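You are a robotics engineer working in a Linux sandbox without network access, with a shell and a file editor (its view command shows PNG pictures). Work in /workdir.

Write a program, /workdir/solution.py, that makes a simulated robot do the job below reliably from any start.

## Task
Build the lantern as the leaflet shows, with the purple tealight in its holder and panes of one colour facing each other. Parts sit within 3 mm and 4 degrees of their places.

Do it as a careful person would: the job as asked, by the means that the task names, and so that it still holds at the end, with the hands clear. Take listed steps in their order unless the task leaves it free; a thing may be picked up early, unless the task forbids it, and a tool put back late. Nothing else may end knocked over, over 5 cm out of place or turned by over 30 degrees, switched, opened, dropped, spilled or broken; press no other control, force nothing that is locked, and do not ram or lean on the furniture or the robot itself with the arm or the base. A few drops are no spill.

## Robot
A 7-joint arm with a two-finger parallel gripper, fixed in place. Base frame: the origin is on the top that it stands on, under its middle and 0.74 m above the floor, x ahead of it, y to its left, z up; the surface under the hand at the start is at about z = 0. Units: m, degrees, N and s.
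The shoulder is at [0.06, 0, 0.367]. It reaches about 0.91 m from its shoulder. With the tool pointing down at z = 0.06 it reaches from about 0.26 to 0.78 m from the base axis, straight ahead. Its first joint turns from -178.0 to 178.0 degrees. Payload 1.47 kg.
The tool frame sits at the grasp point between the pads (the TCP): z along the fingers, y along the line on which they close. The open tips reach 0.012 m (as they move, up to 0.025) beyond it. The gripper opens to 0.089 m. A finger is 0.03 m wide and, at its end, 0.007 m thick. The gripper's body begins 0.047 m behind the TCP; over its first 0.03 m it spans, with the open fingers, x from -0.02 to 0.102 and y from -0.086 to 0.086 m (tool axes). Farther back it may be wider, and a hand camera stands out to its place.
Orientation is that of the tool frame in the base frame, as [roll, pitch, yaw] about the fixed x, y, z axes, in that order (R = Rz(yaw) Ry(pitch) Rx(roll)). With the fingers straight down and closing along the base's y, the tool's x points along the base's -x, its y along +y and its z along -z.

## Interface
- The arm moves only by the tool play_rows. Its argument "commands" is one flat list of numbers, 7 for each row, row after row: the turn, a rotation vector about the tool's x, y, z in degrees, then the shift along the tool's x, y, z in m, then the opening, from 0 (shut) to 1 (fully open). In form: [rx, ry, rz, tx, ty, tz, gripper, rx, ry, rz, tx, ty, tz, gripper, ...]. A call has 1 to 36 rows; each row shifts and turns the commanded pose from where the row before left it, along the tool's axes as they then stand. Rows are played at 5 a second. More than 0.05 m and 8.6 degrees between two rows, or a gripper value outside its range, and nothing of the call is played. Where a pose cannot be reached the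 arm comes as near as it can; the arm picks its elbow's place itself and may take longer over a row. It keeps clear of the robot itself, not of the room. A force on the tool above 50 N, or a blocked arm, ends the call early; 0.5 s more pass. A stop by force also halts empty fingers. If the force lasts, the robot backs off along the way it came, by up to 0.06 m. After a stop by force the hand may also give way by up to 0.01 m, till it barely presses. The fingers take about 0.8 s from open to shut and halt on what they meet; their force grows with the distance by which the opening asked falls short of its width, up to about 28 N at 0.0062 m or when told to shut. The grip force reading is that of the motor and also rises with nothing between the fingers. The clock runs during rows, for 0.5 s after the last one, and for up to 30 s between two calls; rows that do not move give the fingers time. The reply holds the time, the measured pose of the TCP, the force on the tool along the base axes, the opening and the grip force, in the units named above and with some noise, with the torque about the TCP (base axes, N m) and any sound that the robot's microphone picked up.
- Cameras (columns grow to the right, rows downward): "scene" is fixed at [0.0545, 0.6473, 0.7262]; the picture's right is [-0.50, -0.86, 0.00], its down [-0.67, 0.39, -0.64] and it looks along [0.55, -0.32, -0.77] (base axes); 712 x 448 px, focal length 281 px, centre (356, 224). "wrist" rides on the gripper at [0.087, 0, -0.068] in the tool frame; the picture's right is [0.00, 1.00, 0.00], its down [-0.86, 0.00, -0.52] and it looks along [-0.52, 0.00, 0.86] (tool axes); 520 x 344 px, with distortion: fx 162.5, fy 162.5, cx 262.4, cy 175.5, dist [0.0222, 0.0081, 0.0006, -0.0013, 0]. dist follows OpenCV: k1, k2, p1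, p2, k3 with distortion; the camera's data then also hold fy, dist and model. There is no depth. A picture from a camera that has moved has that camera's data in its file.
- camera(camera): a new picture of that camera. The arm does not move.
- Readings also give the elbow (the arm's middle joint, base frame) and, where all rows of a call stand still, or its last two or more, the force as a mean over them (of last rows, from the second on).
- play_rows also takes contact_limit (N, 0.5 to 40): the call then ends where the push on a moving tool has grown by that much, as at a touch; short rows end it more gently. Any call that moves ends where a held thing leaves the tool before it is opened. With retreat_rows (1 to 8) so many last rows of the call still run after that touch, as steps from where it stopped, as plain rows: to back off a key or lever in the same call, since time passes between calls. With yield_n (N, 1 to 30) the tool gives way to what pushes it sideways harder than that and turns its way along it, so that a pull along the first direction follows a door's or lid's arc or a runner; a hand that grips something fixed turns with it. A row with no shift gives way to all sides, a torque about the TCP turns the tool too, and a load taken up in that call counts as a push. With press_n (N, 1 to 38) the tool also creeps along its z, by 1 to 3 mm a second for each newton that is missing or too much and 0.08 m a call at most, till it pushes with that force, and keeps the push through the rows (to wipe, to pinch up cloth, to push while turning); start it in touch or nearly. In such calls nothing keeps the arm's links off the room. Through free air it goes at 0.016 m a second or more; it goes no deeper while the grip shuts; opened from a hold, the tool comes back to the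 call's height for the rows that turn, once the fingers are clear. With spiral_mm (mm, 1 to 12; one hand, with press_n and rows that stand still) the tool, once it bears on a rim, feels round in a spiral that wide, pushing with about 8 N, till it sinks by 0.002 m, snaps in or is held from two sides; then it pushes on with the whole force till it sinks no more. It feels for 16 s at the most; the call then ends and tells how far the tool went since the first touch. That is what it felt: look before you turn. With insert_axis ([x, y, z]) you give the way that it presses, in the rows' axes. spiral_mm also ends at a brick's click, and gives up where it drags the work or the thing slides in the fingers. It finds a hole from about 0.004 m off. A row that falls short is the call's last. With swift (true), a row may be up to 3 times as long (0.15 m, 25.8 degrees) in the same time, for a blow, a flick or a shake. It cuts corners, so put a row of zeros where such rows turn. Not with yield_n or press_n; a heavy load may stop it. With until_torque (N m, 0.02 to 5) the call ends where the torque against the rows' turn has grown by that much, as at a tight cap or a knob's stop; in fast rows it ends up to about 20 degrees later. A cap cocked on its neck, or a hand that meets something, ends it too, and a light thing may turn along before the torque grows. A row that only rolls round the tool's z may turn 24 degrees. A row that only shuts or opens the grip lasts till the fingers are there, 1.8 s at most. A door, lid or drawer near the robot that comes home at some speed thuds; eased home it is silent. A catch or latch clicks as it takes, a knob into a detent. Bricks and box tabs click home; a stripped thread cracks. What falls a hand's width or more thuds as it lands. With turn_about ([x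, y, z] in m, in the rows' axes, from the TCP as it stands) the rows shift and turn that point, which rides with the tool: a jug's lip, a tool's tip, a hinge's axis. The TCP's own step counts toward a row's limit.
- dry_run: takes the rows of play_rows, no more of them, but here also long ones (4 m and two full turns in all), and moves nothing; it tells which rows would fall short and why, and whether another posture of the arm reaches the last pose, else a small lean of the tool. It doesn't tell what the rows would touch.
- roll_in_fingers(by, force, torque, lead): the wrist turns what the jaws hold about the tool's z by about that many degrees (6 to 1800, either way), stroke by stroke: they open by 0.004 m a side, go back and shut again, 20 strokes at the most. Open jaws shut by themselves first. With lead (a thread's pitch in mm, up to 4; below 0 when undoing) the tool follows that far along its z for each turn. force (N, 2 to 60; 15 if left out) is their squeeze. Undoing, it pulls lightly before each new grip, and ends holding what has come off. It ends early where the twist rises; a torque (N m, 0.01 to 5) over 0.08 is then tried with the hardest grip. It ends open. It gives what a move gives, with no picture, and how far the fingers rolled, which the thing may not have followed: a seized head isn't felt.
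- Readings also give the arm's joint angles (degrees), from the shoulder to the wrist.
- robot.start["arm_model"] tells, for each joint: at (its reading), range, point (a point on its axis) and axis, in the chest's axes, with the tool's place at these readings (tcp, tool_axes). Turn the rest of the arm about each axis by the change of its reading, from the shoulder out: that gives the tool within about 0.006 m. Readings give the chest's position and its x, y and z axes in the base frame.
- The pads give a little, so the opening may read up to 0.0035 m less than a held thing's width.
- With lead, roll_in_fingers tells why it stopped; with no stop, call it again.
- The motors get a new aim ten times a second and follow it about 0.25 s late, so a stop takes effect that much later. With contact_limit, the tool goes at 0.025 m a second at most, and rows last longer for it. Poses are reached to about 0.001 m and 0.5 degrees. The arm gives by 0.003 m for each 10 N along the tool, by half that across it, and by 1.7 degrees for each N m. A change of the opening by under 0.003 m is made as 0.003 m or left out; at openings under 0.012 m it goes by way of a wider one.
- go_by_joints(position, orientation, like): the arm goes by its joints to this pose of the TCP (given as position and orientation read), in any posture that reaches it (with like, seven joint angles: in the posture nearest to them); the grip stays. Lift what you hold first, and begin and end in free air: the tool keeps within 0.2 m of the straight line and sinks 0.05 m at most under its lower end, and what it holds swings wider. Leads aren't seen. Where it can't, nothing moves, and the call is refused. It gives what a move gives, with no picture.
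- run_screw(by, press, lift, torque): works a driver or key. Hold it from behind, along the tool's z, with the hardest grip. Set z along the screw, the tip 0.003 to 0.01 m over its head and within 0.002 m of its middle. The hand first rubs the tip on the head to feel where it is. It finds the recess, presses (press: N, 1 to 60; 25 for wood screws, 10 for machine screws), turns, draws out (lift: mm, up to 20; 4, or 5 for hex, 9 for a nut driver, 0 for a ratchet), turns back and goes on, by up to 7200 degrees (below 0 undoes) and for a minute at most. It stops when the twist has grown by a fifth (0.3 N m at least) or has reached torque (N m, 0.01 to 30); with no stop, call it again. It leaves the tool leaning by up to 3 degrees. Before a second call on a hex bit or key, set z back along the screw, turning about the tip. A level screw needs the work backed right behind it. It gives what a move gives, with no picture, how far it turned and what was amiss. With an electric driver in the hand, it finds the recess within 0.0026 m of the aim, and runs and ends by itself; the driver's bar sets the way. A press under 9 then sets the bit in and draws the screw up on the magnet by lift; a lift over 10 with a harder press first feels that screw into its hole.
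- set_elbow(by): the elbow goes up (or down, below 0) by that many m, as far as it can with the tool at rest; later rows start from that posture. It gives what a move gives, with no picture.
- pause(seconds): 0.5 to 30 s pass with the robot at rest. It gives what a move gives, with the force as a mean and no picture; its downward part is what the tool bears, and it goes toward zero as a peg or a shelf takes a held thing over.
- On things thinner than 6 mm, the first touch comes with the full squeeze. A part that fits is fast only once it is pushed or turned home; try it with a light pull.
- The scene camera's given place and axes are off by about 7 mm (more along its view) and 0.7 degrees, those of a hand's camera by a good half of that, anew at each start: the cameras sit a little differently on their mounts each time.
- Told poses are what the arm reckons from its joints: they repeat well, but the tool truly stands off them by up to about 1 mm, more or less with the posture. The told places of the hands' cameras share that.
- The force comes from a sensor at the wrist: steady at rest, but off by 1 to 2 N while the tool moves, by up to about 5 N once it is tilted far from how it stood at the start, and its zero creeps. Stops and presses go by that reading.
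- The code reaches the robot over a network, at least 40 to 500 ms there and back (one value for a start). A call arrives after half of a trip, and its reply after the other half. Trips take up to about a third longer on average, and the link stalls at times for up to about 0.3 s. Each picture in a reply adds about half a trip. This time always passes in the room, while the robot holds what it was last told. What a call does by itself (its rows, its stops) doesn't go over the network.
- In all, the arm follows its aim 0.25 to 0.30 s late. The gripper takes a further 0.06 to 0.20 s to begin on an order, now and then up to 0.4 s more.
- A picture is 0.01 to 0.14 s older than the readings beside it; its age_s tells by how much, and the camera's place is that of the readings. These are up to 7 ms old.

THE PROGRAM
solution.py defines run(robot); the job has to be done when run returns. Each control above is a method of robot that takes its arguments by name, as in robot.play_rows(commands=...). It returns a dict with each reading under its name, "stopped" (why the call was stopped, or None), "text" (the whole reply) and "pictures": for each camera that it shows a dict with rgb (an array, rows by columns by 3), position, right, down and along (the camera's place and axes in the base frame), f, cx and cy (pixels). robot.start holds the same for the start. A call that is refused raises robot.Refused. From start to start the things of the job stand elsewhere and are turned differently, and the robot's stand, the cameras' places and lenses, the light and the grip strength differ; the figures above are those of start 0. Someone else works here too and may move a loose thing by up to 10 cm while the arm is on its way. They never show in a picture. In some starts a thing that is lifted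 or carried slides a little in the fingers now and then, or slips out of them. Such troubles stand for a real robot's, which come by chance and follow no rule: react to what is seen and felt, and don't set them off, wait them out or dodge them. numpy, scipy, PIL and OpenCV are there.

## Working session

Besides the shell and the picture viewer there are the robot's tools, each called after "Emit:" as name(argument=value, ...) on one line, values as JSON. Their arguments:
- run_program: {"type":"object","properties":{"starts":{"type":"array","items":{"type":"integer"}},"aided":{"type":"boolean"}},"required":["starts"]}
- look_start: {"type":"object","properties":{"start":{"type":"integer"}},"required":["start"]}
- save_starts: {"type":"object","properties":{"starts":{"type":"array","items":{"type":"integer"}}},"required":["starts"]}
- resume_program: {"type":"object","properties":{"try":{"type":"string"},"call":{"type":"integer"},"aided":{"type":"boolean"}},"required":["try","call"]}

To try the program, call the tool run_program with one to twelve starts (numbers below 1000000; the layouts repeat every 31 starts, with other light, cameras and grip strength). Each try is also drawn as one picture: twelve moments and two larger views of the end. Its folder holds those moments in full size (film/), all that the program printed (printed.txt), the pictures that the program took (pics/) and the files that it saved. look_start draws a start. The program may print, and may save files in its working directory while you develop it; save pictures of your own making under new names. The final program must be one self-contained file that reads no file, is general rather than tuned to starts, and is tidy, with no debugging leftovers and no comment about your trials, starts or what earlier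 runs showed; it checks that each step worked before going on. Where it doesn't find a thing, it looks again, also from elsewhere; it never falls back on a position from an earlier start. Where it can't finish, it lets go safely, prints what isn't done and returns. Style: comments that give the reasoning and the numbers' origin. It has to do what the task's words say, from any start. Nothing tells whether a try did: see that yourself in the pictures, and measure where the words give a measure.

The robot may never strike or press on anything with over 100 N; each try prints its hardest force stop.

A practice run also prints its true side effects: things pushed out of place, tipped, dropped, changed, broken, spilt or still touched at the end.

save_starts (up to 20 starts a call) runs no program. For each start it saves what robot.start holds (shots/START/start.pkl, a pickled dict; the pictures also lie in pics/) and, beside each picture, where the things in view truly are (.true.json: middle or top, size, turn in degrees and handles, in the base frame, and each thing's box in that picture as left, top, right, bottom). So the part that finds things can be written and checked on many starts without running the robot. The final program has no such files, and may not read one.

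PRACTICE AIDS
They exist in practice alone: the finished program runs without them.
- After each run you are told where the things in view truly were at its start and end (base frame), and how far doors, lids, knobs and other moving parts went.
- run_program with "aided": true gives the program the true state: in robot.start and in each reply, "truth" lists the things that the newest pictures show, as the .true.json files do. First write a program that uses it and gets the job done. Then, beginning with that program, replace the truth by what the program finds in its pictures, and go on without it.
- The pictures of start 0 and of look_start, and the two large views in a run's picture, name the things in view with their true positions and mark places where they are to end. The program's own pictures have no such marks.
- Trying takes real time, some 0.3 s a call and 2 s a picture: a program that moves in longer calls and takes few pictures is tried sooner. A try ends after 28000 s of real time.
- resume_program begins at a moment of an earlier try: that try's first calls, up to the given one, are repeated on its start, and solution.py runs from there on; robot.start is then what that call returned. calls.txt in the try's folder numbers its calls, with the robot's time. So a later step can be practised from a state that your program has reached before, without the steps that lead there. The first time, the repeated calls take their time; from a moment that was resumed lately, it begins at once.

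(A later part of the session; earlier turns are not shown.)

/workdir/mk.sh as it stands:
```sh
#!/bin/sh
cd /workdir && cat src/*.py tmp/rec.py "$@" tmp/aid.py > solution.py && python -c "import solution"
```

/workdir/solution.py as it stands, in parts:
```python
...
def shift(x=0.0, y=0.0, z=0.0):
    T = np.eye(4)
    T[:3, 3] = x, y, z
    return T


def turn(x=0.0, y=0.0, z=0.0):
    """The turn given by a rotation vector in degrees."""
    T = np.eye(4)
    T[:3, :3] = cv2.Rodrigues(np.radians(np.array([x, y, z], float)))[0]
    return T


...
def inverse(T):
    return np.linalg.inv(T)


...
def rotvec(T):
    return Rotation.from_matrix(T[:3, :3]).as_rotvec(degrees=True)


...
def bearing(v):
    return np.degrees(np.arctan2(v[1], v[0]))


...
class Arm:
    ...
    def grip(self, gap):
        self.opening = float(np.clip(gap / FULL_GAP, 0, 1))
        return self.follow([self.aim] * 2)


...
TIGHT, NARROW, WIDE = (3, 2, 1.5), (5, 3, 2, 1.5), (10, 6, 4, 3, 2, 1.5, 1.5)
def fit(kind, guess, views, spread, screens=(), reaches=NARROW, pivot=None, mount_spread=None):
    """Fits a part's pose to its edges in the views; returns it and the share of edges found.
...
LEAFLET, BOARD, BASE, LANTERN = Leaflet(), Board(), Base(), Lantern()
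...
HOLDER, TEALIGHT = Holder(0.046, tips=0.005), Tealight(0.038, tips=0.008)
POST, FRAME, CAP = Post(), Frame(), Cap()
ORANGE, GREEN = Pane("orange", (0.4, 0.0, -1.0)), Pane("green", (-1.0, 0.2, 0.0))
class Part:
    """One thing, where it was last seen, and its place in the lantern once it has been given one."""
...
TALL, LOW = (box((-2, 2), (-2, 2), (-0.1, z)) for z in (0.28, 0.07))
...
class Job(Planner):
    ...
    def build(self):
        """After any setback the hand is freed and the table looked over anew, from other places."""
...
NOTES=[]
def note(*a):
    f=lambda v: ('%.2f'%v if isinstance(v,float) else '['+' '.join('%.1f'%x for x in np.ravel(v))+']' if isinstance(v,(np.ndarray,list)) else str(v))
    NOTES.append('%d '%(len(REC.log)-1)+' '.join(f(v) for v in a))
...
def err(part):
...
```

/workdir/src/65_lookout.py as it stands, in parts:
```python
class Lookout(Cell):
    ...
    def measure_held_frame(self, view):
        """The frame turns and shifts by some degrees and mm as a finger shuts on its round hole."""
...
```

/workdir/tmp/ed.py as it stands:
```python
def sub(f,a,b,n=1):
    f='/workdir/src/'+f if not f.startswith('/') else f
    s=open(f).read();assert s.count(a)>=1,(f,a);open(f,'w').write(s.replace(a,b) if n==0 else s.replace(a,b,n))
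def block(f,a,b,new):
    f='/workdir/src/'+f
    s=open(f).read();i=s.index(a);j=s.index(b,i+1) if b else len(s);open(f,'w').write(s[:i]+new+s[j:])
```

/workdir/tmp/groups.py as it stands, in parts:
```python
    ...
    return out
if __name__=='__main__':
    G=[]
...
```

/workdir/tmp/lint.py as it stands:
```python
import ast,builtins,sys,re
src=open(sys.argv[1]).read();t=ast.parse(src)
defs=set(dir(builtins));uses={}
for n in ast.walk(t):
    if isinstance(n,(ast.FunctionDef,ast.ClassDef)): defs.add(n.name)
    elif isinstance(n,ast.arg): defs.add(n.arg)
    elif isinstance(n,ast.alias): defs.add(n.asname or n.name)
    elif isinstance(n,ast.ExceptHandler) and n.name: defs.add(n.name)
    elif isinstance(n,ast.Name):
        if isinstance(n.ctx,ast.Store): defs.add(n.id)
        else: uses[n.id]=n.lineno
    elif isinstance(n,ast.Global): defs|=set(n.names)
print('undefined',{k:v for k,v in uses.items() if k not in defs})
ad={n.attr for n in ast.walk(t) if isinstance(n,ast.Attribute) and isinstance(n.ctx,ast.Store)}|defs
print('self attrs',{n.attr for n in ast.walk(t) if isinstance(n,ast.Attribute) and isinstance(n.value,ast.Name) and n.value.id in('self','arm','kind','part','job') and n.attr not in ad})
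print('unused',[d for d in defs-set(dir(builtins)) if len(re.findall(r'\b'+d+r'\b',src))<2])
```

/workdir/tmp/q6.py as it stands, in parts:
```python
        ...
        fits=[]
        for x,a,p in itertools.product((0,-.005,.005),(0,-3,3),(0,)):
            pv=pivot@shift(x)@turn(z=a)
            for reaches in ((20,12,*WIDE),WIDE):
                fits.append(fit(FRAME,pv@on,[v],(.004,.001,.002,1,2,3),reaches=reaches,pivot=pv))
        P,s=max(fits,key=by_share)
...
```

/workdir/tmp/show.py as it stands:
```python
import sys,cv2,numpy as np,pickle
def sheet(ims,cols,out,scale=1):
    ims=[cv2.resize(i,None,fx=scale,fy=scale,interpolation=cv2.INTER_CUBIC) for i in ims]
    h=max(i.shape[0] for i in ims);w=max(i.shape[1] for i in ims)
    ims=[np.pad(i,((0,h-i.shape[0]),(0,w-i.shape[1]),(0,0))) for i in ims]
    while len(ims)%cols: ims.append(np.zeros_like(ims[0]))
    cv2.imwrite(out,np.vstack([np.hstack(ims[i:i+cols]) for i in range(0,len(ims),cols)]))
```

```bash
cd /workdir/tmp; sed -i 's/(0,-3,3),(0,)):/(0,-3,3),(0,-4,4)):/; s/pv=pivot@shift(x)@turn(z=a)/pv=pivot@shift(x)@turn(0,p,a)/' q6.py; python q6.py
```

```text
/019_start0 556 0.76 [0.74, 0.74, 0.74, 0.75, 0.76, 0.76] err [ 0.41 -0.21  0.28] nominal [4.  3.  1.5] yaw 0.3 lean 1.1/0 1.1s
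/019_start0 735 0.72 [0.68, 0.69, 0.69, 0.7, 0.7, 0.72] err [-0.36 -0.88  0.32] nominal [ 1.  -2.   0.5] yaw -0.2 lean 0.9/0 1.1s
/019_start1 822 0.66 [0.64, 0.65, 0.65, 0.65, 0.66, 0.66] err [ 0.77 -0.99 -0.25] nominal [-1.   3.   3.5] yaw -0.7 lean 0.7/1 1.0s
019_start12 1242 0.54 [0.4, 0.4, 0.46, 0.48, 0.51, 0.54] err [-1.54  2.84 -2.9 ] nominal [ 4.  -3.  -5.5] yaw -0.2 lean 1.6/3 1.1s
019_start15 569 0.61 [0.58, 0.58, 0.59, 0.6, 0.6, 0.61] err [-0.47 -0.09 -0.81] nominal [5.  3.  0.5] yaw -0.4 lean 0.7/0 1.1s
019_start15 808 0.56 [0.53, 0.54, 0.54, 0.54, 0.55, 0.56] err [-1.01 -0.37 -0.86] nominal [ 4.   3.  -0.5] yaw 0.0 lean 1.0/0 1.1s
/019_start2 552 0.77 [0.76, 0.76, 0.76, 0.76, 0.77, 0.77] err [-1.11 -0.37 -0.48] nominal [0.  0.  0.5] yaw -0.1 lean 1.1/1 1.1s
/019_start3 563 0.64 [0.62, 0.62, 0.62, 0.63, 0.64, 0.64] err [-0.01 -0.88 -0.22] nominal [ 5.  -1.  -2.5] yaw -0.3 lean 0.8/0 1.1s
/019_start5 614 0.70 [0.69, 0.7, 0.7, 0.7, 0.7, 0.7] err [ 0.83 -0.28 -0.29] nominal [ 1.  -1.   0.5] yaw -0.6 lean 0.9/0 1.1s
/019_start6 547 0.65 [0.62, 0.63, 0.63, 0.64, 0.64, 0.65] err [-0.77 -0.08  1.16] nominal [1.  2.  2.5] yaw 0.4 lean 0.2/0 1.1s
```

```bash
cd /workdir/tmp; sed -i 's/(0,-4,4)):/(0,-3,3)):/; s/turn(0,p,a)/turn(p,0,a)/; s/(.004,.001,.002,1,2,3)/(.004,.001,.002,2,2,3)/' q6.py; python q6.py
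```

```text
/019_start0 556 0.77 [0.75, 0.76, 0.76, 0.76, 0.76, 0.77] err [ 0.33 -0.28  0.12] nominal [4.  3.  1.5] yaw 0.3 lean 1.3/0 1.2s
/019_start0 735 0.70 [0.68, 0.69, 0.69, 0.69, 0.69, 0.7] err [-0.25 -1.    0.28] nominal [ 1.  -2.   0.5] yaw -0.2 lean 0.8/0 1.1s
/019_start1 822 0.65 [0.61, 0.64, 0.65, 0.65, 0.65, 0.65] err [ 0.63 -1.16 -0.41] nominal [-1.   3.   3.5] yaw -0.7 lean 0.9/1 1.1s
019_start12 1242 0.60 [0.42, 0.42, 0.43, 0.45, 0.55, 0.6] err [-1.63  2.91 -3.03] nominal [ 4.  -3.  -5.5] yaw -0.1 lean 1.6/3 1.2s
019_start15 569 0.61 [0.57, 0.58, 0.58, 0.59, 0.59, 0.61] err [-0.64 -0.1  -1.  ] nominal [5.  3.  0.5] yaw -0.3 lean 1.1/0 1.1s
019_start15 808 0.56 [0.54, 0.54, 0.55, 0.55, 0.55, 0.56] err [-1.09 -0.4  -0.98] nominal [ 4.   3.  -0.5] yaw 0.1 lean 1.2/0 1.1s
/019_start2 552 0.77 [0.77, 0.77, 0.77, 0.77, 0.77, 0.77] err [-1.17 -0.34 -0.64] nominal [0.  0.  0.5] yaw 0.0 lean 1.4/1 1.1s
/019_start3 563 0.63 [0.61, 0.61, 0.61, 0.61, 0.62, 0.63] err [-0.43 -0.8  -0.37] nominal [ 5.  -1.  -2.5] yaw 0.3 lean 1.1/0 1.1s
/019_start5 614 0.69 [0.68, 0.68, 0.68, 0.69, 0.69, 0.69] err [ 0.77 -0.49 -0.34] nominal [ 1.  -1.   0.5] yaw -0.7 lean 0.9/0 1.1s
/019_start6 547 0.65 [0.62, 0.62, 0.62, 0.63, 0.64, 0.65] err [-1.17 -0.14  0.99] nominal [1.  2.  2.5] yaw 0.7 lean 0.3/0 1.1s
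```

```bash
cd /workdir/tmp; python - <<'E'
from ed import *
block('65_lookout.py','    def measure_held_frame','    def expect','''    def measure_held_frame(self, view):
        """The frame turns and shifts by some degrees and mm as a finger shuts on its round hole."""
        tool, fits = view.tool, []
        jaws = shift(*tool[:3, 3]) @ turn(z=bearing(tool[:3, 1]) - 90)
        in_jaws = inverse(jaws) @ tool @ inverse(self.grip.pose)
        # So near the camera a pixel is 0.5 mm, and the grain of the wood shows as edges too.
        for along, angle, reaches in itertools.product((0, -0.005, 0.005), (0, -3, 3), (WIDE, (20, 12, *WIDE))):
            pivot = jaws @ shift(along) @ turn(z=angle)
            fits.append(fit(FRAME, pivot @ in_jaws, [view], (0.004, 0.001, 0.002, 1, 2, 3), (), reaches, pivot))
        pose, share = max(fits, key=by_share)
        note("  held frame", (pose - tool @ inverse(self.grip.pose))[:3, 3] * 1000, rotvec(pose @ self.grip.pose @ inverse(tool)), share, err(Part(FRAME, pose)))
        if share > 0.5:
            self.grip = self.grip._replace(pose=inverse(pose) @ tool)

''')
E
cd ..; ./mk.sh; python tmp/lint.py solution.py
```

```text
undefined {}
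self attrs set()
unused ['__getattr__']
```

Emit:
run_program(starts=[4,7,8,9,10,11,13,14], aided=true)

```text
start 4: the program ran to its end; ended at 1047 s after 594 calls; force stops 0; side effects: none; picture: runs/020_start4/film.png
truly, at the start (base frame, m): lantern base middle [0.308, -0.37, 0.013], turned -96.0 degrees; corner post middle [0.621, -0.387, 0.076], turned 0.0 degrees; orange pane middle [0.097, -0.385, 0.062], turned -91.0 degrees; corner post middle [0.567, -0.387, 0.076], turned 90.0 degrees; green pane middle [-0.011, -0.384, 0.062], turned -91.0 degrees; corner post middle [0.513, -0.387, 0.076], turned 0.0 degrees; orange pane middle [0.043, -0.385, 0.062], turned -91.0 degrees; corner post middle [0.459, -0.387, 0.076], turned 90.0 degrees; green pane middle [-0.065, -0.383, 0.062], turned -91.0 degrees; candle holder middle [0.426, -0.191, 0.015], turned 83.0 degrees; purple tealight middle [0.525, -0.325, 0.017], turned -34.0 degrees; top frame middle [0.016, -0.26, 0.022], turned 179.0 degrees; chimney cap middle [0.642, -0.284, 0.032], turned 64.0 degrees; lantern leaflet middle [0.274, -0.562, 0.133], turned -180.0 degrees; pane board middle [0.015, -0.312, 0.014], turned 179.0 degrees
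truly, at the end (base frame, m): lantern base middle [0.308, -0.37, 0.013], turned -96.0 degrees; corner post middle [0.359, -0.329, 0.075], turned 174.0 degrees; corner post middle [0.349, -0.421, 0.075], turned 84.0 degrees; green pane middle [0.262, -0.365, 0.079], turned -96.0 degrees; corner post middle [0.268, -0.319, 0.075], turned -96.0 degrees; orange pane middle [0.314, -0.324, 0.079], turned -6.0 degrees; corner post middle [0.257, -0.411, 0.075], turned -6.0 degrees; top frame middle [0.309, -0.37, 0.137], turned 174.0 degrees; chimney cap middle [0.308, -0.37, 0.158], turned 42.0 degrees; lantern leaflet middle [0.274, -0.562, 0.133], turned -180.0 degrees; pane board middle [0.016, -0.312, 0.014], turned 180.0 degrees
The lantern is built.

start 7: the program ran to its end; ended at 1255 s after 731 calls; force stops 0; side effects: none; picture: runs/020_start7/film.png
truly, at the start (base frame, m): lantern base middle [0.333, 0.322, 0.013], turned -26.0 degrees; corner post middle [0.4, 0.627, 0.076], turned 85.0 degrees; orange pane middle [0.371, 0.103, 0.062], turned 3.0 degrees; corner post middle [0.395, 0.574, 0.076], turned 175.0 degrees; green pane middle [0.377, -0.005, 0.062], turned 3.0 degrees; corner post middle [0.39, 0.52, 0.076], turned 85.0 degrees; orange pane middle [0.374, 0.049, 0.062], turned 3.0 degrees; corner post middle [0.385, 0.466, 0.076], turned 175.0 degrees; green pane middle [0.38, -0.059, 0.062], turned 3.0 degrees; candle holder middle [0.218, 0.499, 0.016], turned 85.0 degrees; purple tealight middle [0.296, 0.544, 0.017], turned -134.0 degrees; top frame middle [0.252, 0.013, 0.022], turned -87.0 degrees; chimney cap middle [0.305, 0.65, 0.032], turned -3.0 degrees; lantern leaflet middle [0.561, 0.253,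 0.133], turned -92.0 degrees; post board middle [0.301, 0.555, 0.013], turned -95.0 degrees; pane board middle [0.304, 0.016, 0.014], turned -87.0 degrees
truly, at the end (base frame, m): lantern base middle [0.333, 0.322, 0.013], turned -26.0 degrees; corner post middle [0.272, 0.301, 0.075], turned -26.0 degrees; orange pane middle [0.292, 0.342, 0.079], turned 65.0 degrees; corner post middle [0.312, 0.384, 0.075], turned -115.0 degrees; corner post middle [0.355, 0.261, 0.075], turned 64.0 degrees; corner post middle [0.395, 0.344, 0.075], turned 155.0 degrees; top frame middle [0.333, 0.323, 0.137], turned -26.0 degrees; chimney cap middle [0.332, 0.323, 0.158], turned -29.0 degrees; lantern leaflet middle [0.561, 0.253, 0.133], turned -92.0 degrees; post board middle [0.301, 0.555, 0.013], turned -95.0 degrees; pane board middle [0.303, 0.036, 0.014], turned -86.0 degrees
The lantern is built.

start 8: the program ran to its end; ended at 1108 s after 748 calls; force stops 1, the hardest at 50 N; side effects: none; picture: runs/020_start8/film.png
truly, at the start (base frame, m): lantern base middle [0.3, 0.276, 0.013], turned 47.0 degrees; corner post middle [0.387, 0.621, 0.076], turned 90.0 degrees; orange pane middle [0.357, 0.104, 0.062], turned -1.0 degrees; corner post middle [0.387, 0.567, 0.076], turned -180.0 degrees; green pane middle [0.356, -0.004, 0.062], turned -1.0 degrees; corner post middle [0.387, 0.513, 0.076], turned 90.0 degrees; orange pane middle [0.356, 0.05, 0.062], turned -1.0 degrees; corner post middle [0.387, 0.459, 0.076], turned -180.0 degrees; green pane middle [0.355, -0.058, 0.062], turned -1.0 degrees; candle holder middle [0.217, 0.476, 0.016], turned 90.0 degrees; purple tealight middle [0.304, 0.502, 0.017], turned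 -64.0 degrees; top frame middle [0.232, 0.023, 0.022], turned -91.0 degrees; chimney cap middle [0.268, 0.627, 0.032], turned 166.0 degrees; post board middle [0.295, 0.54, 0.013], turned -90.0 degrees; lantern leaflet middle [0.553, 0.297, 0.133], turned -89.0 degrees
truly, at the end (base frame, m): lantern base middle [0.3, 0.276, 0.013], turned 47.0 degrees; corner post middle [0.235, 0.274, 0.075], turned -43.0 degrees; orange pane middle [0.267, 0.308, 0.079], turned 47.0 degrees; corner post middle [0.298, 0.341, 0.075], turned -133.0 degrees; green pane middle [0.268, 0.243, 0.079], turned 137.0 degrees; corner post middle [0.303, 0.211, 0.075], turned 47.0 degrees; corner post middle [0.365, 0.278, 0.075], turned 137.0 degrees; green pane middle [0.332, 0.309, 0.079], turned 137.0 degrees; top frame middle [0.301, 0.277, 0.137], turned -43.0 degrees; chimney cap middle [0.301, 0.276, 0.158], turned 138.0 degrees; post board middle [0.295, 0.54, 0.013], turned -90.0 degrees; pane board middle [0.283, 0.042, 0.014], turned -91.0 degrees; lantern leaflet middle [0.553, 0.297, 0.133], turned -89.0 degrees
Setback: the top frame is not seen in its place.
The lantern is built.

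start 9: the program ran to its end; ended at 1505 s after 790 calls; force stops 0; side effects: none; picture: runs/020_start9/film.png
truly, at the start (base frame, m): lantern base middle [0.342, 0.264, 0.013], turned 148.0 degrees; corner post middle [0.387, 0.621, 0.076], turned 90.0 degrees; orange pane middle [0.389, 0.104, 0.062], turned -8.0 degrees; corner post middle [0.387, 0.567, 0.076], turned -180.0 degrees; green pane middle [0.375, -0.003, 0.062], turned -8.0 degrees; corner post middle [0.387, 0.513, 0.076], turned 90.0 degrees; orange pane middle [0.382, 0.051, 0.062], turned -8.0 degrees; corner post middle [0.387, 0.459, 0.076], turned -180.0 degrees; green pane middle [0.368, -0.056, 0.062], turned -8.0 degrees; candle holder middle [0.173, 0.425, 0.015], turned -34.0 degrees; purple tealight middle [0.291, 0.432, 0.017], turned -51.0 degrees; top frame middle [0.255, 0.038, 0.022], turned -98.0 degrees; chimney cap middle [0.259, 0.519, 0.032], turned -75.0 degrees; lantern leaflet middle [0.572, 0.255, 0.133], turned -92.0 degrees; pane board middle [0.307, 0.032, 0.014], turned -98.0 degrees
truly, at the end (base frame, m): lantern base middle [0.342, 0.264, 0.013], turned 148.0 degrees; corner post middle [0.357, 0.201, 0.075], turned 58.0 degrees; orange pane middle [0.389, 0.104, 0.062], turned -8.0 degrees; corner post middle [0.327, 0.327, 0.075], turned -122.0 degrees; green pane middle [0.375, -0.003, 0.062], turned -8.0 degrees; corner post middle [0.455, 0.434, 0.008], turned -8.0 degrees; orange pane middle [0.382, 0.051, 0.062], turned -8.0 degrees; corner post middle [0.405, 0.279, 0.075], turned 148.0 degrees; green pane middle [0.368, -0.056, 0.062], turned -8.0 degrees; candle holder middle [0.342, 0.264, 0.029], turned -92.0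 degrees; purple tealight middle [0.341, 0.265, 0.036], turned -146.0 degrees; top frame middle [0.255, 0.038, 0.022], turned -98.0 degrees; chimney cap middle [0.259, 0.519, 0.032], turned -75.0 degrees; post board middle [0.295, 0.54, 0.013], turned -90.0 degrees; lantern leaflet middle [0.572, 0.255, 0.133], turned -92.0 degrees
Setback: the arm stopped on its way (stopped in row 4: the held thing left the tool; the commanded pose is now the measured one).
Setback: the arm stopped on its way (the held thing left the tool; the commanded pose is now the measured one).
Setback: there is no way to bring the post to its place.
Setback: there is no way to bring the post to its place.
Setback: there is no way to bring the post to its place.
Setback: there is no way to bring the post to its place.
Setback: there is no way to bring the post to its place.
Setback: there is no way to bring the post to its place.
Setback: there is no way to bring the post to its place.
Setback: there is no way to bring the post to its place.
Setback: there is no way to bring the post to its place.
Setback: there is no way to bring the post to its place.
Setback: there is no way to bring the post to its place.
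Setback: there is no way to bring the post to its place.
Setback: there is no way to bring the post to its place.
Setback: there is no way to bring the post to its place.
Not done; still to go in: post, orange pane, orange pane, green pane, green pane, top frame, cap.

start 10: the program ran to its end; ended at 1231 s after 762 calls; force stops 0; side effects: none; picture: runs/020_start10/film.png
truly, at the start (base frame, m): lantern base middle [0.501, 0.051, 0.013], turned -122.0 degrees; corner post middle [0.783, 0.236, 0.076], turned 45.0 degrees; orange pane middle [0.385, -0.1, 0.062], turned -48.0 degrees; corner post middle [0.745, 0.198, 0.076], turned 135.0 degrees; green pane middle [0.305, -0.172, 0.062], turned -48.0 degrees; corner post middle [0.707, 0.16, 0.076], turned 45.0 degrees; orange pane middle [0.345, -0.136, 0.062], turned -48.0 degrees; corner post middle [0.669, 0.122, 0.076], turned 135.0 degrees; green pane middle [0.265, -0.209, 0.062], turned -48.0 degrees; candle holder middle [0.486, 0.244, 0.012], turned -141.0 degrees; purple tealight middle [0.579, 0.163, 0.015], turned 153.0 degrees; top frame middle [0.24, -0.064, 0.022], turned -138.0 degrees; chimney cap middle [0.691, 0.317, 0.032], turned 174.0 degrees; lantern leaflet middle [0.628, -0.146, 0.133], turned -132.0 degrees; pane board middle [0.275, -0.102, 0.014], turned -138.0 degrees; red t-shirt middle [0.15, -0.302, 0.027], its own corners (two of the hem, then the upper outer ends) [[0.078, -0.338, 0.005], [0.132, -0.174, 0.006], [0.214, -0.274, 0.005], [0.145, -0.326, 0.005]], the middle of its top edge [0.217, -0.274, 0.006], 19% lying open
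truly, at the end (base frame, m): lantern base middle [0.501, 0.051, 0.013], turned -122.0 degrees; corner post middle [0.486, 0.114, 0.075], turned -122.0 degrees; orange pane middle [0.476, 0.012, 0.079], turned -32.0 degrees; corner post middle [0.564, 0.065, 0.075], turned 148.0 degrees; green pane middle [0.462, 0.076, 0.079], turned 58.0 degrees; corner post middle [0.437, 0.036, 0.075], turned -32.0 degrees; orange pane middle [0.524, 0.09, 0.079], turned -32.0 degrees; corner post middle [0.515, -0.012, 0.075], turned 58.0 degrees; green pane middle [0.224, -0.248, 0.038], turned -44.0 degrees; top frame middle [0.24, -0.063, 0.022], turned -138.0 degrees; chimney cap middle [0.69, 0.318, 0.032], turned 174.0 degrees; red t-shirt middle [0.15, -0.302, 0.026], its own corners (two of the hem, then the upper outer ends) [[0.078, -0.338, 0.005], [0.132, -0.174, 0.006], [0.214, -0.275, 0.005], [0.145, -0.326, 0.005]], the middle of its top edge [0.217, -0.274, 0.005], 19% lying open; pane board middle [0.275, -0.102, 0.014], turned -138.0 degrees; plastic tray middle [0.127, -0.297, 0.018], turned -135.0 degrees; lantern leaflet middle [0.628, -0.146, 0.133], turned -132.0 degrees
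Setback: the arm stopped on its way (stopped in row 5: the held thing left the tool; the commanded pose is now the measured one).
Setback: the arm stopped on its way (stopped in row 4: the held thing left the tool; the commanded pose is now the measured one).
Setback: there is no way to bring the green pane to its place.
Setback: there is no way to bring the green pane to its place.
Setback: there is no way to bring the green pane to its place.
Setback: there is no way to bring the green pane to its place.
Setback: there is no way to bring the green pane to its place.
Setback: there is no way to bring the green pane to its place.
Setback: the green pane is not where it was seen.
Not done; still to go in: green pane, top frame, cap.

start 11: the program ran to its end; ended at 994 s after 666 calls; force stops 0; side effects: none; picture: runs/020_start11/film.png
truly, at the start (base frame, m): lantern base middle [0.335, -0.363, 0.013], turned 6.0 degrees; corner post middle [0.729, -0.383, 0.076], turned 3.0 degrees; orange pane middle [0.206, -0.328, 0.062], turned -88.0 degrees; corner post middle [0.675, -0.386, 0.076], turned 93.0 degrees; green pane middle [0.098, -0.332, 0.062], turned -88.0 degrees; corner post middle [0.621, -0.389, 0.076], turned 3.0 degrees; orange pane middle [0.152, -0.33, 0.062], turned -88.0 degrees; corner post middle [0.567, -0.392, 0.076], turned 93.0 degrees; green pane middle [0.044, -0.334, 0.062], turned -88.0 degrees; candle holder middle [0.671, -0.205, 0.016], turned 157.0 degrees; purple tealight middle [0.543, -0.327, 0.017], turned -120.0 degrees; top frame middle [0.118, -0.207, 0.022], turned -178.0 degrees; chimney cap middle [0.686, -0.293, 0.032], turned 10.0 degrees; lantern leaflet middle [0.382, -0.548, 0.133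], turned -180.0 degrees; pane board middle [0.12, -0.259, 0.014], turned -178.0 degrees; post board middle [0.643, -0.296, 0.013], turned -177.0 degrees
truly, at the end (base frame, m): lantern base middle [0.335, -0.363, 0.013], turned 6.0 degrees; corner post middle [0.295, -0.414, 0.075], turned 7.0 degrees; orange pane middle [0.289, -0.369, 0.079], turned -84.0 degrees; corner post middle [0.376, -0.313, 0.075], turned -174.0 degrees; corner post middle [0.284, -0.323, 0.075], turned -84.0 degrees; corner post middle [0.387, -0.404, 0.075], turned 96.0 degrees; green pane middle [0.329, -0.318, 0.079], turned 6.0 degrees; top frame middle [0.336, -0.364, 0.137], turned -173.0 degrees; chimney cap middle [0.336, -0.363, 0.158], turned -13.0 degrees; lantern leaflet middle [0.382, -0.548, 0.133], turned -180.0 degrees; pane board middle [0.121, -0.257, 0.014], turned -178.0 degrees
Setback: there is no room to look at the post.
The lantern is built.

start 13: the program ran to its end; ended at 1119 s after 706 calls; force stops 0; side effects: none; picture: runs/020_start13/film.png
truly, at the start (base frame, m): lantern base middle [0.37, 0.07, 0.013], turned -95.0 degrees; corner post middle [0.76, 0.189, 0.076], turned 39.0 degrees; orange pane middle [0.352, -0.146, 0.062], turned -45.0 degrees; corner post middle [0.718, 0.156, 0.076], turned 129.0 degrees; green pane middle [0.275, -0.222, 0.062], turned -45.0 degrees; corner post middle [0.675, 0.122, 0.076], turned 39.0 degrees; orange pane middle [0.313, -0.184, 0.062], turned -45.0 degrees; corner post middle [0.633, 0.088, 0.076], turned 129.0 degrees; green pane middle [0.237, -0.26, 0.062], turned -45.0 degrees; candle holder middle [0.623, 0.23, 0.016], turned 116.0 degrees; purple tealight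 middle [0.649, 0.16, 0.017], turned -122.0 degrees; top frame middle [0.206, -0.116, 0.022], turned -135.0 degrees; chimney cap middle [0.709, 0.298, 0.032], turned 39.0 degrees; post board middle [0.639, 0.211, 0.013], turned -141.0 degrees
truly, at the end (base frame, m): lantern base middle [0.37, 0.07, 0.013], turned -95.0 degrees; corner post middle [0.329, 0.12, 0.075], turned -95.0 degrees; orange pane middle [0.375, 0.116, 0.079], turned -5.0 degrees; corner post middle [0.42, 0.111, 0.075], turned 174.0 degrees; green pane middle [0.324, 0.075, 0.079], turned 85.0 degrees; corner post middle [0.32, 0.028, 0.075], turned -5.0 degrees; corner post middle [0.412, 0.02, 0.075], turned 85.0 degrees; top frame middle [0.371, 0.07, 0.137], turned 85.0 degrees; chimney cap middle [0.371, 0.07, 0.158], turned 19.0 degrees; pane board middle [0.242, -0.151, 0.014], turned -135.0 degrees; post board middle [0.639, 0.211, 0.013], turned -141.0 degrees
The lantern is built.

start 14: the program ran to its end; ended at 1047 s after 653 calls; force stops 0; side effects: none; picture: runs/020_start14/film.png
truly, at the start (base frame, m): lantern base middle [0.425, 0.09, 0.013], turned 148.0 degrees; corner post middle [0.786, 0.239, 0.076], turned 47.0 degrees; orange pane middle [0.376, -0.103, 0.062], turned -47.0 degrees; corner post middle [0.75, 0.2, 0.076], turned 137.0 degrees; green pane middle [0.297, -0.178, 0.062], turned -47.0 degrees; corner post middle [0.713, 0.16, 0.076], turned 47.0 degrees; orange pane middle [0.336, -0.14, 0.062], turned -47.0 degrees; corner post middle [0.676, 0.12, 0.076], turned 137.0 degrees; green pane middle [0.258, -0.215, 0.062], turned -47.0 degrees; candle holder middle [0.589, 0.293, 0.016], turned 16.0 degrees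; purple tealight middle [0.548, 0.209, 0.017], turned -49.0 degrees; top frame middle [0.23, -0.07, 0.022], turned -137.0 degrees; chimney cap middle [0.702, 0.263, 0.032], turned 106.0 degrees
truly, at the end (base frame, m): lantern base middle [0.425, 0.09, 0.013], turned 148.0 degrees; corner post middle [0.411, 0.154, 0.075], turned -122.0 degrees; corner post middle [0.488, 0.105, 0.075], turned 147.0 degrees; corner post middle [0.361, 0.076, 0.075], turned -32.0 degrees; orange pane middle [0.449, 0.13, 0.079], turned -32.0 degrees; corner post middle [0.439, 0.026, 0.075], turned 58.0 degrees; green pane middle [0.386, 0.116, 0.079], turned 57.0 degrees; top frame middle [0.425, 0.09, 0.137], turned -32.0 degrees; chimney cap middle [0.424, 0.091, 0.158], turned 103.0 degrees; pane board middle [0.275, -0.1, 0.014], turned -136.0 degrees; post board middle [0.664, 0.242, 0.013], turned -133.0 degrees; lantern leaflet middle [0.655, -0.147, 0.133], turned -131.0 degrees
Setback: the post has been moved.
The lantern is built.
```

```bash
cd /workdir; grep -n -B6 -A3 SETBACK runs/020_start9/notes.txt | cut -c1-170 | head -90
```

```text
26-73 measured tealight 0.97 <0 0 -1 L1/0> 3
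27-73   usual 0.97 <0 0 -1 L0/0>
28-73   plans 1593 2.52
29-73 pick tealight tool lean 0.00 in part 0.00 at target 0.01 drop 0.00
30-79   expect [0.6 0.5 -1.3] 0.94
31-81   gripped 36.70 [-0.1 0.1 0.1] [0.1 -0.2 0.0] [-0.2 -0.1 0.1 0.1 -0.1 0.0]
32:83 SETBACK the arm stopped on its way (stopped in row 4: the held thing left the tool; the commanded pose is now the measured one)
33-105 found base 0.51/<0 -1 0 L0/0 y0.2>
34-105   lantern moved [-0.1 -0.6 -0.1] 0.17 0.85 <0 -1 0 L0/0 y0.2>
35-105 found fixed 0.12/<-24 -2 3 L1/0 y0.4> 0.42/<1 0 -8 L0/0 y-0.3> 0.29/<-2 0 -9 L0/0 y0.0>
--
78-214   plans 22 0.55
79-214 pick post tool lean 0.26 in part 0.00 at target 0.01 drop 0.00
80-219   expect [0.4 -0.4 -1.2] 1.00
81-229   gripped 16.00 [0.4 -0.8 -0.0] [0.1 -0.1 0.0] [0.0 0.2 0.1 -0.3 -0.2 0.0]
82-230   drawn 0 [-0.3 0.2 0.3 -0.4 -0.5 0.0]
83-231   drawn 0 [-0.2 0.1 0.0 -0.2 -0.3 0.0]
84:236 SETBACK the arm stopped on its way (the held thing left the tool; the commanded pose is now the measured one)
85-257 found base 0.46/<0 0 0 L0/0 y0.1>
86-257   lantern moved [0.7 0.2 0.3] 0.02 0.85 <0 0 0 L0/0 y0.0>
87-257 found fixed 0.12/<-26 -1 2 L0/0 y0.1> 0.47/<1 1 -8 L0/0 y-0.3> 0.29/<-1 0 -9 L0/0 y0.0>
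--
106-275   plans 0
107-275   plans 0
108-275   plans 0
109-275   plans 0
110-275   plans 0
111-275   plans 0
112:275 SETBACK there is no way to bring the post to its place
113-289 found base 0.44/<-1 0 0 L0/0 y0.1>
114-289   lantern moved [-0.1 -0.5 0.1] -0.05 0.78 <-1 0 0 L0/0 y0.0>
115-289 found fixed 0.10/<-24 -1 4 L0/0 y0.1> 0.52/<1 0 -8 L0/0 y-0.3> 0.24/<-1 0 -9 L0/0 y0.0>
--
134-305   plans 0
135-305   plans 0
136-305   plans 0
137-305   plans 0
138-305   plans 0
139-305   plans 0
140:305 SETBACK there is no way to bring the post to its place
141-323 found base 0.50/<-1 -1 0 L0/0 y-0.0>
142-323   lantern moved [-0.5 -0.5 -0.1] 0.00 0.87 <-1 -1 0 L0/0 y-0.0>
143-323 found fixed 0.11/<-24 -2 3 L0/0 y0.4> 0.50/<1 0 -8 L0/0 y-0.2> 0.25/<-2 -1 -9 L0/0 y0.1>
--
180-393   plans 0
181-393   plans 0
182-393   plans 0
183-393   plans 0
184-393   plans 0
185-393   plans 0
186:393 SETBACK there is no way to bring the post to its place
187-409 found base 0.44/<0 0 0 L0/0 y0.0>
188-409   lantern moved [-0.0 -0.3 -0.0] -0.07 0.86 <0 0 -1 L0/0 y-0.0>
189-409 found fixed 0.11/<-24 -1 3 L0/0 y0.2> 0.51/<1 1 -8 L0/0 y-0.2> 0.27/<-1 0 -10 L0/0 y0.1>
--
207-427   plans 0
208-427   plans 0
209-427   plans 0
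210-427   plans 0
211-427   plans 0
212-427   plans 0
213:427 SETBACK there is no way to bring the post to its place
214-441 found base 0.40/<-1 -1 0 L0/0 y0.2>
215-441   lantern moved [0.0 -1.2 -0.1] 0.10 0.83 <0 -1 -1 L0/0 y0.2>
216-441 found fixed 0.11/<-24 -1 4 L0/0 y0.1> 0.54/<1 0 -8 L0/0 y-0.3> 0.24/<-1 0 -9 L0/0 y-0.0>
--
234-458   plans 0
235-458   plans 0
236-458   plans 0
237-458   plans 0
238-458   plans 0
239-458   plans 0
240:458 SETBACK there is no way to bring the post to its place
241-476 found base 0.41/<-1 0 0 L0/0 y0.1>
242-476   lantern moved [-0.1 -0.6 -0.0] 0.01 0.84 <-1 -1 -1 L0/0 y0.0>
243-476 found fixed 0.12/<-24 -2 2 L0/0 y0.4> 0.55/<1 0 -8 L0/0 y-0.2> 0.25/<-2 -1 -9 L0/0 y0.1>
--
281-547   plans 0
282-547   plans 0
283-547   plans 0
284-547   plans 0
285-547   plans 0
286-547   plans 0
287:547 SETBACK there is no way to bring the post to its place
288-563 found base 0.43/<-1 -1 0 L0/0 y-0.0>
289-563   lantern moved [-0.2 -0.5 -0.1] -0.02 0.85 <-1 -1 -1 L0/0 y0.0>
290-563 found fixed 0.10/<-24 -1 3 L0/0 y0.2> 0.53/<1 0 -8 L0/0 y-0.3> 0.24/<-1 0 -9 L0/0 y-0.0>
--
309-579   plans 0
310-579   plans 0
```

View /workdir/runs/020_start9/film.png

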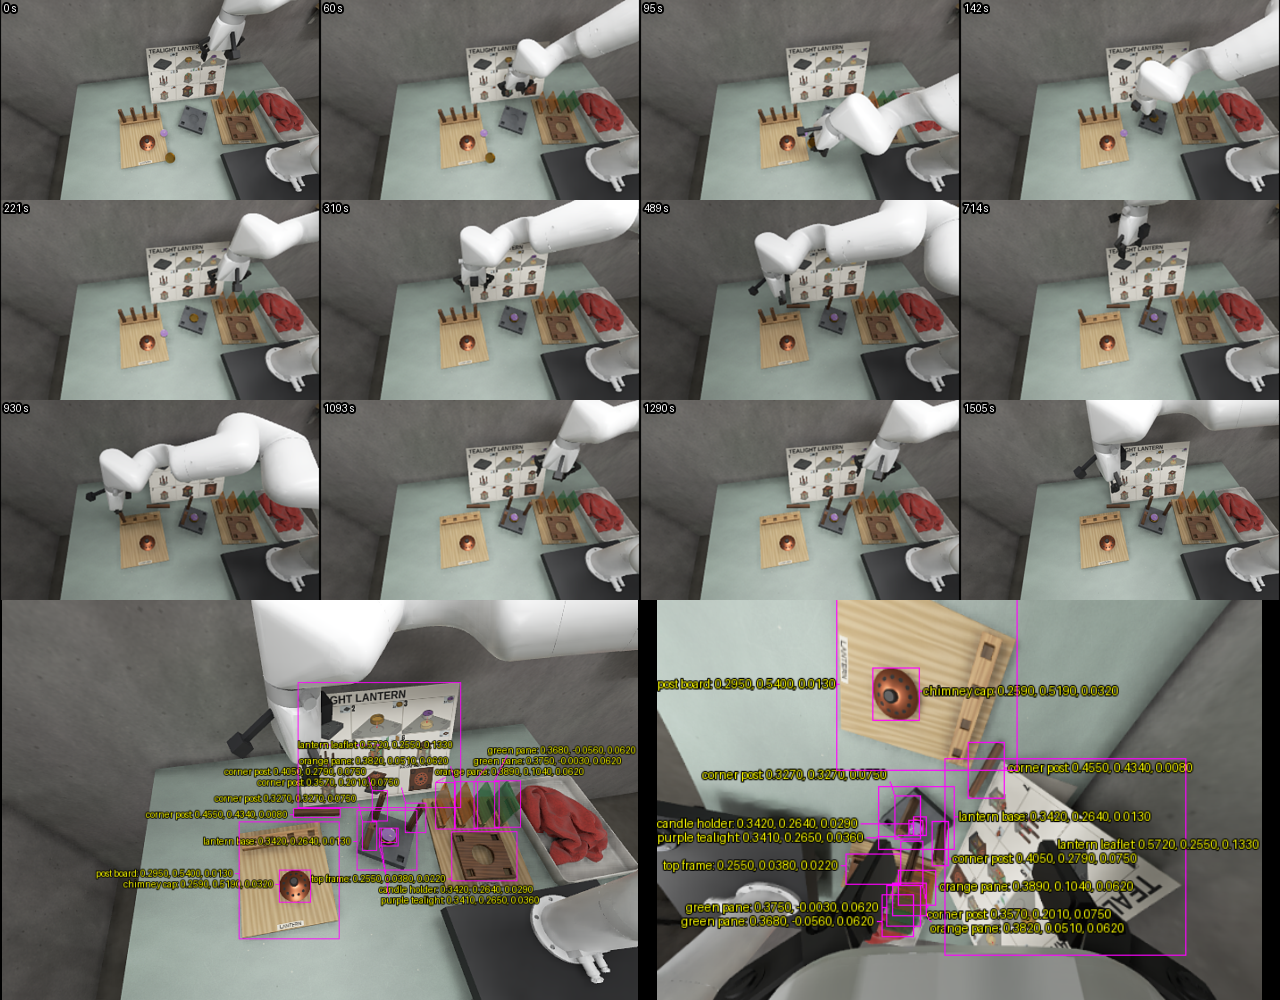

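```bash
cd /workdir; cp solution.py old/sol_020.py; cp -r src old/src_020; sed -n 86,112p runs/020_start9/notes.txt | cut -c1-150; cat > tmp/replay.py <<'E'
"""replays a log through the dev build that made it, up to call N, and keeps the job's state"""
import sys,pickle,importlib.util,numpy as np
class Stop(BaseException): pass
class Fake:
    class Refused(Exception): pass
    def __init__(s,L,n): s.L=L;s.i=0;s.n=n;s.start=L[0][2];s.log=L[:1]
    def __getattr__(s,name):
        if name.startswith('_'): raise AttributeError(name)
        def call(**kw):
            s.i+=1
            if s.i>s.n: raise Stop
            n,k,r=s.L[s.i];assert n==name,(s.i,n,name);s.log=s.L[:s.i+1]
            if isinstance(r,str): raise s.Refused(r)
            return r
        return call
def plain(o,memo):
    """state without class references, so that newer code can load it"""
    return o
if __name__=='__main__':
    run,n=sys.argv[1],int(sys.argv[2])
    spec=importlib.util.spec_from_file_location('sol','/workdir/old/sol_%s.py'%run[:3]);S=importlib.util.module_from_spec(spec);sys.modules['sol']=S;spec.loader.exec_module(S)
    L=pickle.load(open('/workdir/runs/%s/log.pkl'%run,'rb'));r=Fake(L,n);S.REC=r
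    job=S.Job(r)
    try: job.build()
    except Stop: pass
    P=lambda ps:[(p.kind.name,p.pose,job.places.index(p.place) if p.place else None) for p in ps]
    pickle.dump(dict(start=r.start,reading=job.arm.reading,aim=job.arm.aim,table=job.table,mount=job.mount_error,racks=job.racks,spots=job.spots,fixed=P(job.fixed),loose=P(job.loose),built=P(job.built)),open('/workdir/tmp/state_%s_%d.pkl'%(run,n),'wb'))
    print('\n'.join(S.NOTES[-3:]))
E
cat > tmp/state.py <<'E'
from data import *
import data
def load(name,quiet=True):
    s=pickle.load(open('/workdir/tmp/state_%s.pkl'%name,'rb'))
    class R:
        start=s['start']
    Job.__init__.__globals__.update(note=(lambda *a:None) if quiet else print,err=lambda p:'')
    j=Job(R);K={k.name:k for k in (LEAFLET,BOARD,BASE,HOLDER,TEALIGHT,POST,FRAME,CAP,ORANGE,GREEN)}
    j.arm.reading,j.arm.aim,j.table,j.racks,j.spots=s['reading'],s['aim'],s['table'],s['racks'],s['spots'];j.mount_error[:]=s['mount'];j.clutter=LOW
    for k in ('fixed','loose','built'): setattr(j,k,[Part(K[n],T,None if i is None else j.places[i]) for n,T,i in s[k]])
    return j
E
cd tmp; (time python replay.py 020_start9 274 &  python replay.py 020_start9 770; wait) 2>&1 | cut -c1-200; grep -n -A12 'left the tool' ../runs/020_start10/notes.txt | cut -c1-150 | tail -14;  grep -n 'SETBACK' ../runs/020_start10/notes.txt | cut -c1-80
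```

```text
257   lantern moved [0.7 0.2 0.3] 0.02 0.85 <0 0 0 L0/0 y0.0>
257 found fixed 0.12/<-26 -1 2 L0/0 y0.1> 0.47/<1 1 -8 L0/0 y-0.3> 0.29/<-1 0 -9 L0/0 y0.0>
257 found cap 0.19916084 <2 2 -1 L1/0>
257 found top frame 0.20047365 <-1 1 0 L0/0 y0.1>
257 found orange pane 0.1547234 <1 1 -1 L0/2 y0.0>
257 found orange pane 0.112629235 <0 0 -1 L0/2 y0.0>
257 found green pane 0.23372713 <-1 -1 -1 L0/2 y0.0>
257 found green pane 0.19866033 <-1 -2 -1 L0/2 y0.0>
257 found post 0.41860995 <2 -1 -1 L90/90>
257 found post 0.2993055 <3 -1 0 L0/0 y89.7>
257 found post 0.20261405 <2 0 0 L0/0 y-90.3>
266   lantern moved [-0.9 0.0 -0.1] 0.06 0.84 <-1 0 0 L0/0 y0.1>
266   sits post 0.26 [0.3 0.1 130.0] <-49 -78 0 L0/0 y90.0>
266     grooves 0.01 False
266   sits post 0.74 [0.2 -0.2 130.0] <0 0 0 L0/0 y-179.9>
266     grooves 0.41 True
275 measured post 0.90 <0 -1 1 L91/90> 2
275   usual 0.88 <0 -1 1 L90/90>
275   grooves 0.17 <0 -1 0 L90/90>
275   plans 0
275   plans 0
275   plans 0
275   plans 0
275   plans 0
275   plans 0
275   plans 0
275 SETBACK there is no way to bring the post to its place
Setback: the arm stopped on its way (stopped in row 4: the held thing left the tool; the commanded pose is now the measured one).
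Setback: the arm stopped on its way (the held thing left the tool; the commanded pose is now the measured one).
266     grooves 0.01 False
266   sits post 0.74 [0.2 -0.2 130.0] <0 0 0 L0/0 y-179.9>
266     grooves 0.41 True

real	1m36.440s
user	1m21.736s
sys	0m1.660s
Setback: the arm stopped on its way (stopped in row 4: the held thing left the tool; the commanded pose is now the measured one).
Setback: the arm stopped on its way (the held thing left the tool; the commanded pose is now the measured one).
Setback: there is no way to bring the post to its place.
Setback: there is no way to bring the post to its place.
Setback: there is no way to bring the post to its place.
Setback: there is no way to bring the post to its place.
Setback: there is no way to bring the post to its place.
Setback: there is no way to bring the post to its place.
Setback: there is no way to bring the post to its place.
Setback: there is no way to bring the post to its place.
Setback: there is no way to bring the post to its place.
Setback: there is no way to bring the post to its place.
Setback: there is no way to bring the post to its place.
Setback: there is no way to bring the post to its place.
Setback: there is no way to bring the post to its place.
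761   plans 0
761   plans 0
761 SETBACK there is no way to bring the post to its place
--
206:508 SETBACK the arm stopped on its way (stopped in row 4: the held thing left the tool; the commanded pose is now the measured one)
207-527 found base 0.15/<-1 0 0 L0/0 y0.3>
208-527   lantern moved [-0.7 0.1 -0.0] -0.08 0.94 <-1 0 0 L0/0 y0.2>
209-527 found fixed 0.11/<-17 17 4 L1/0 y-0.0> 0.42/<-1 3 -8 L0/0 y0.4> 0.37/<-1 -1 -9 L0/0 y0.6>
210-527 found cap 0.22527044 <-1 1 -1 L1/0>
211-527 found top frame 0.23040079 <0 -1 0 L1/0 y0.7>
212-527 found green pane 0.23089656 <5 3 3 L75/80>
213-534   lantern moved [0.4 -0.1 0.0] 0.15 0.92 <-1 0 0 L0/0 y0.4>
214-534   sits green pane 0.00 <77 -49 -1 L0/0 y0.4>
215-534   sits post 0.90 [0.2 -0.0 130.0] <0 0 0 L0/0 y-179.6>
216-534     grooves 0.25 True
217-534   sits post 0.75 [-0.0 0.6 130.0] <0 0 0 L0/0 y-179.6>
218-534     grooves 0.10 False
182:450 SETBACK the arm stopped on its way (stopped in row 5: the held thing lef
206:508 SETBACK the arm stopped on its way (stopped in row 4: the held thing lef
252:541 SETBACK there is no way to bring the green pane to its place
309:589 SETBACK there is no way to bring the green pane to its place
355:622 SETBACK there is no way to bring the green pane to its place
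401:653 SETBACK there is no way to bring the green pane to its place
447:687 SETBACK there is no way to bring the green pane to its place
493:724 SETBACK there is no way to bring the green pane to its place
511:760 SETBACK the green pane is not where it was seen
```

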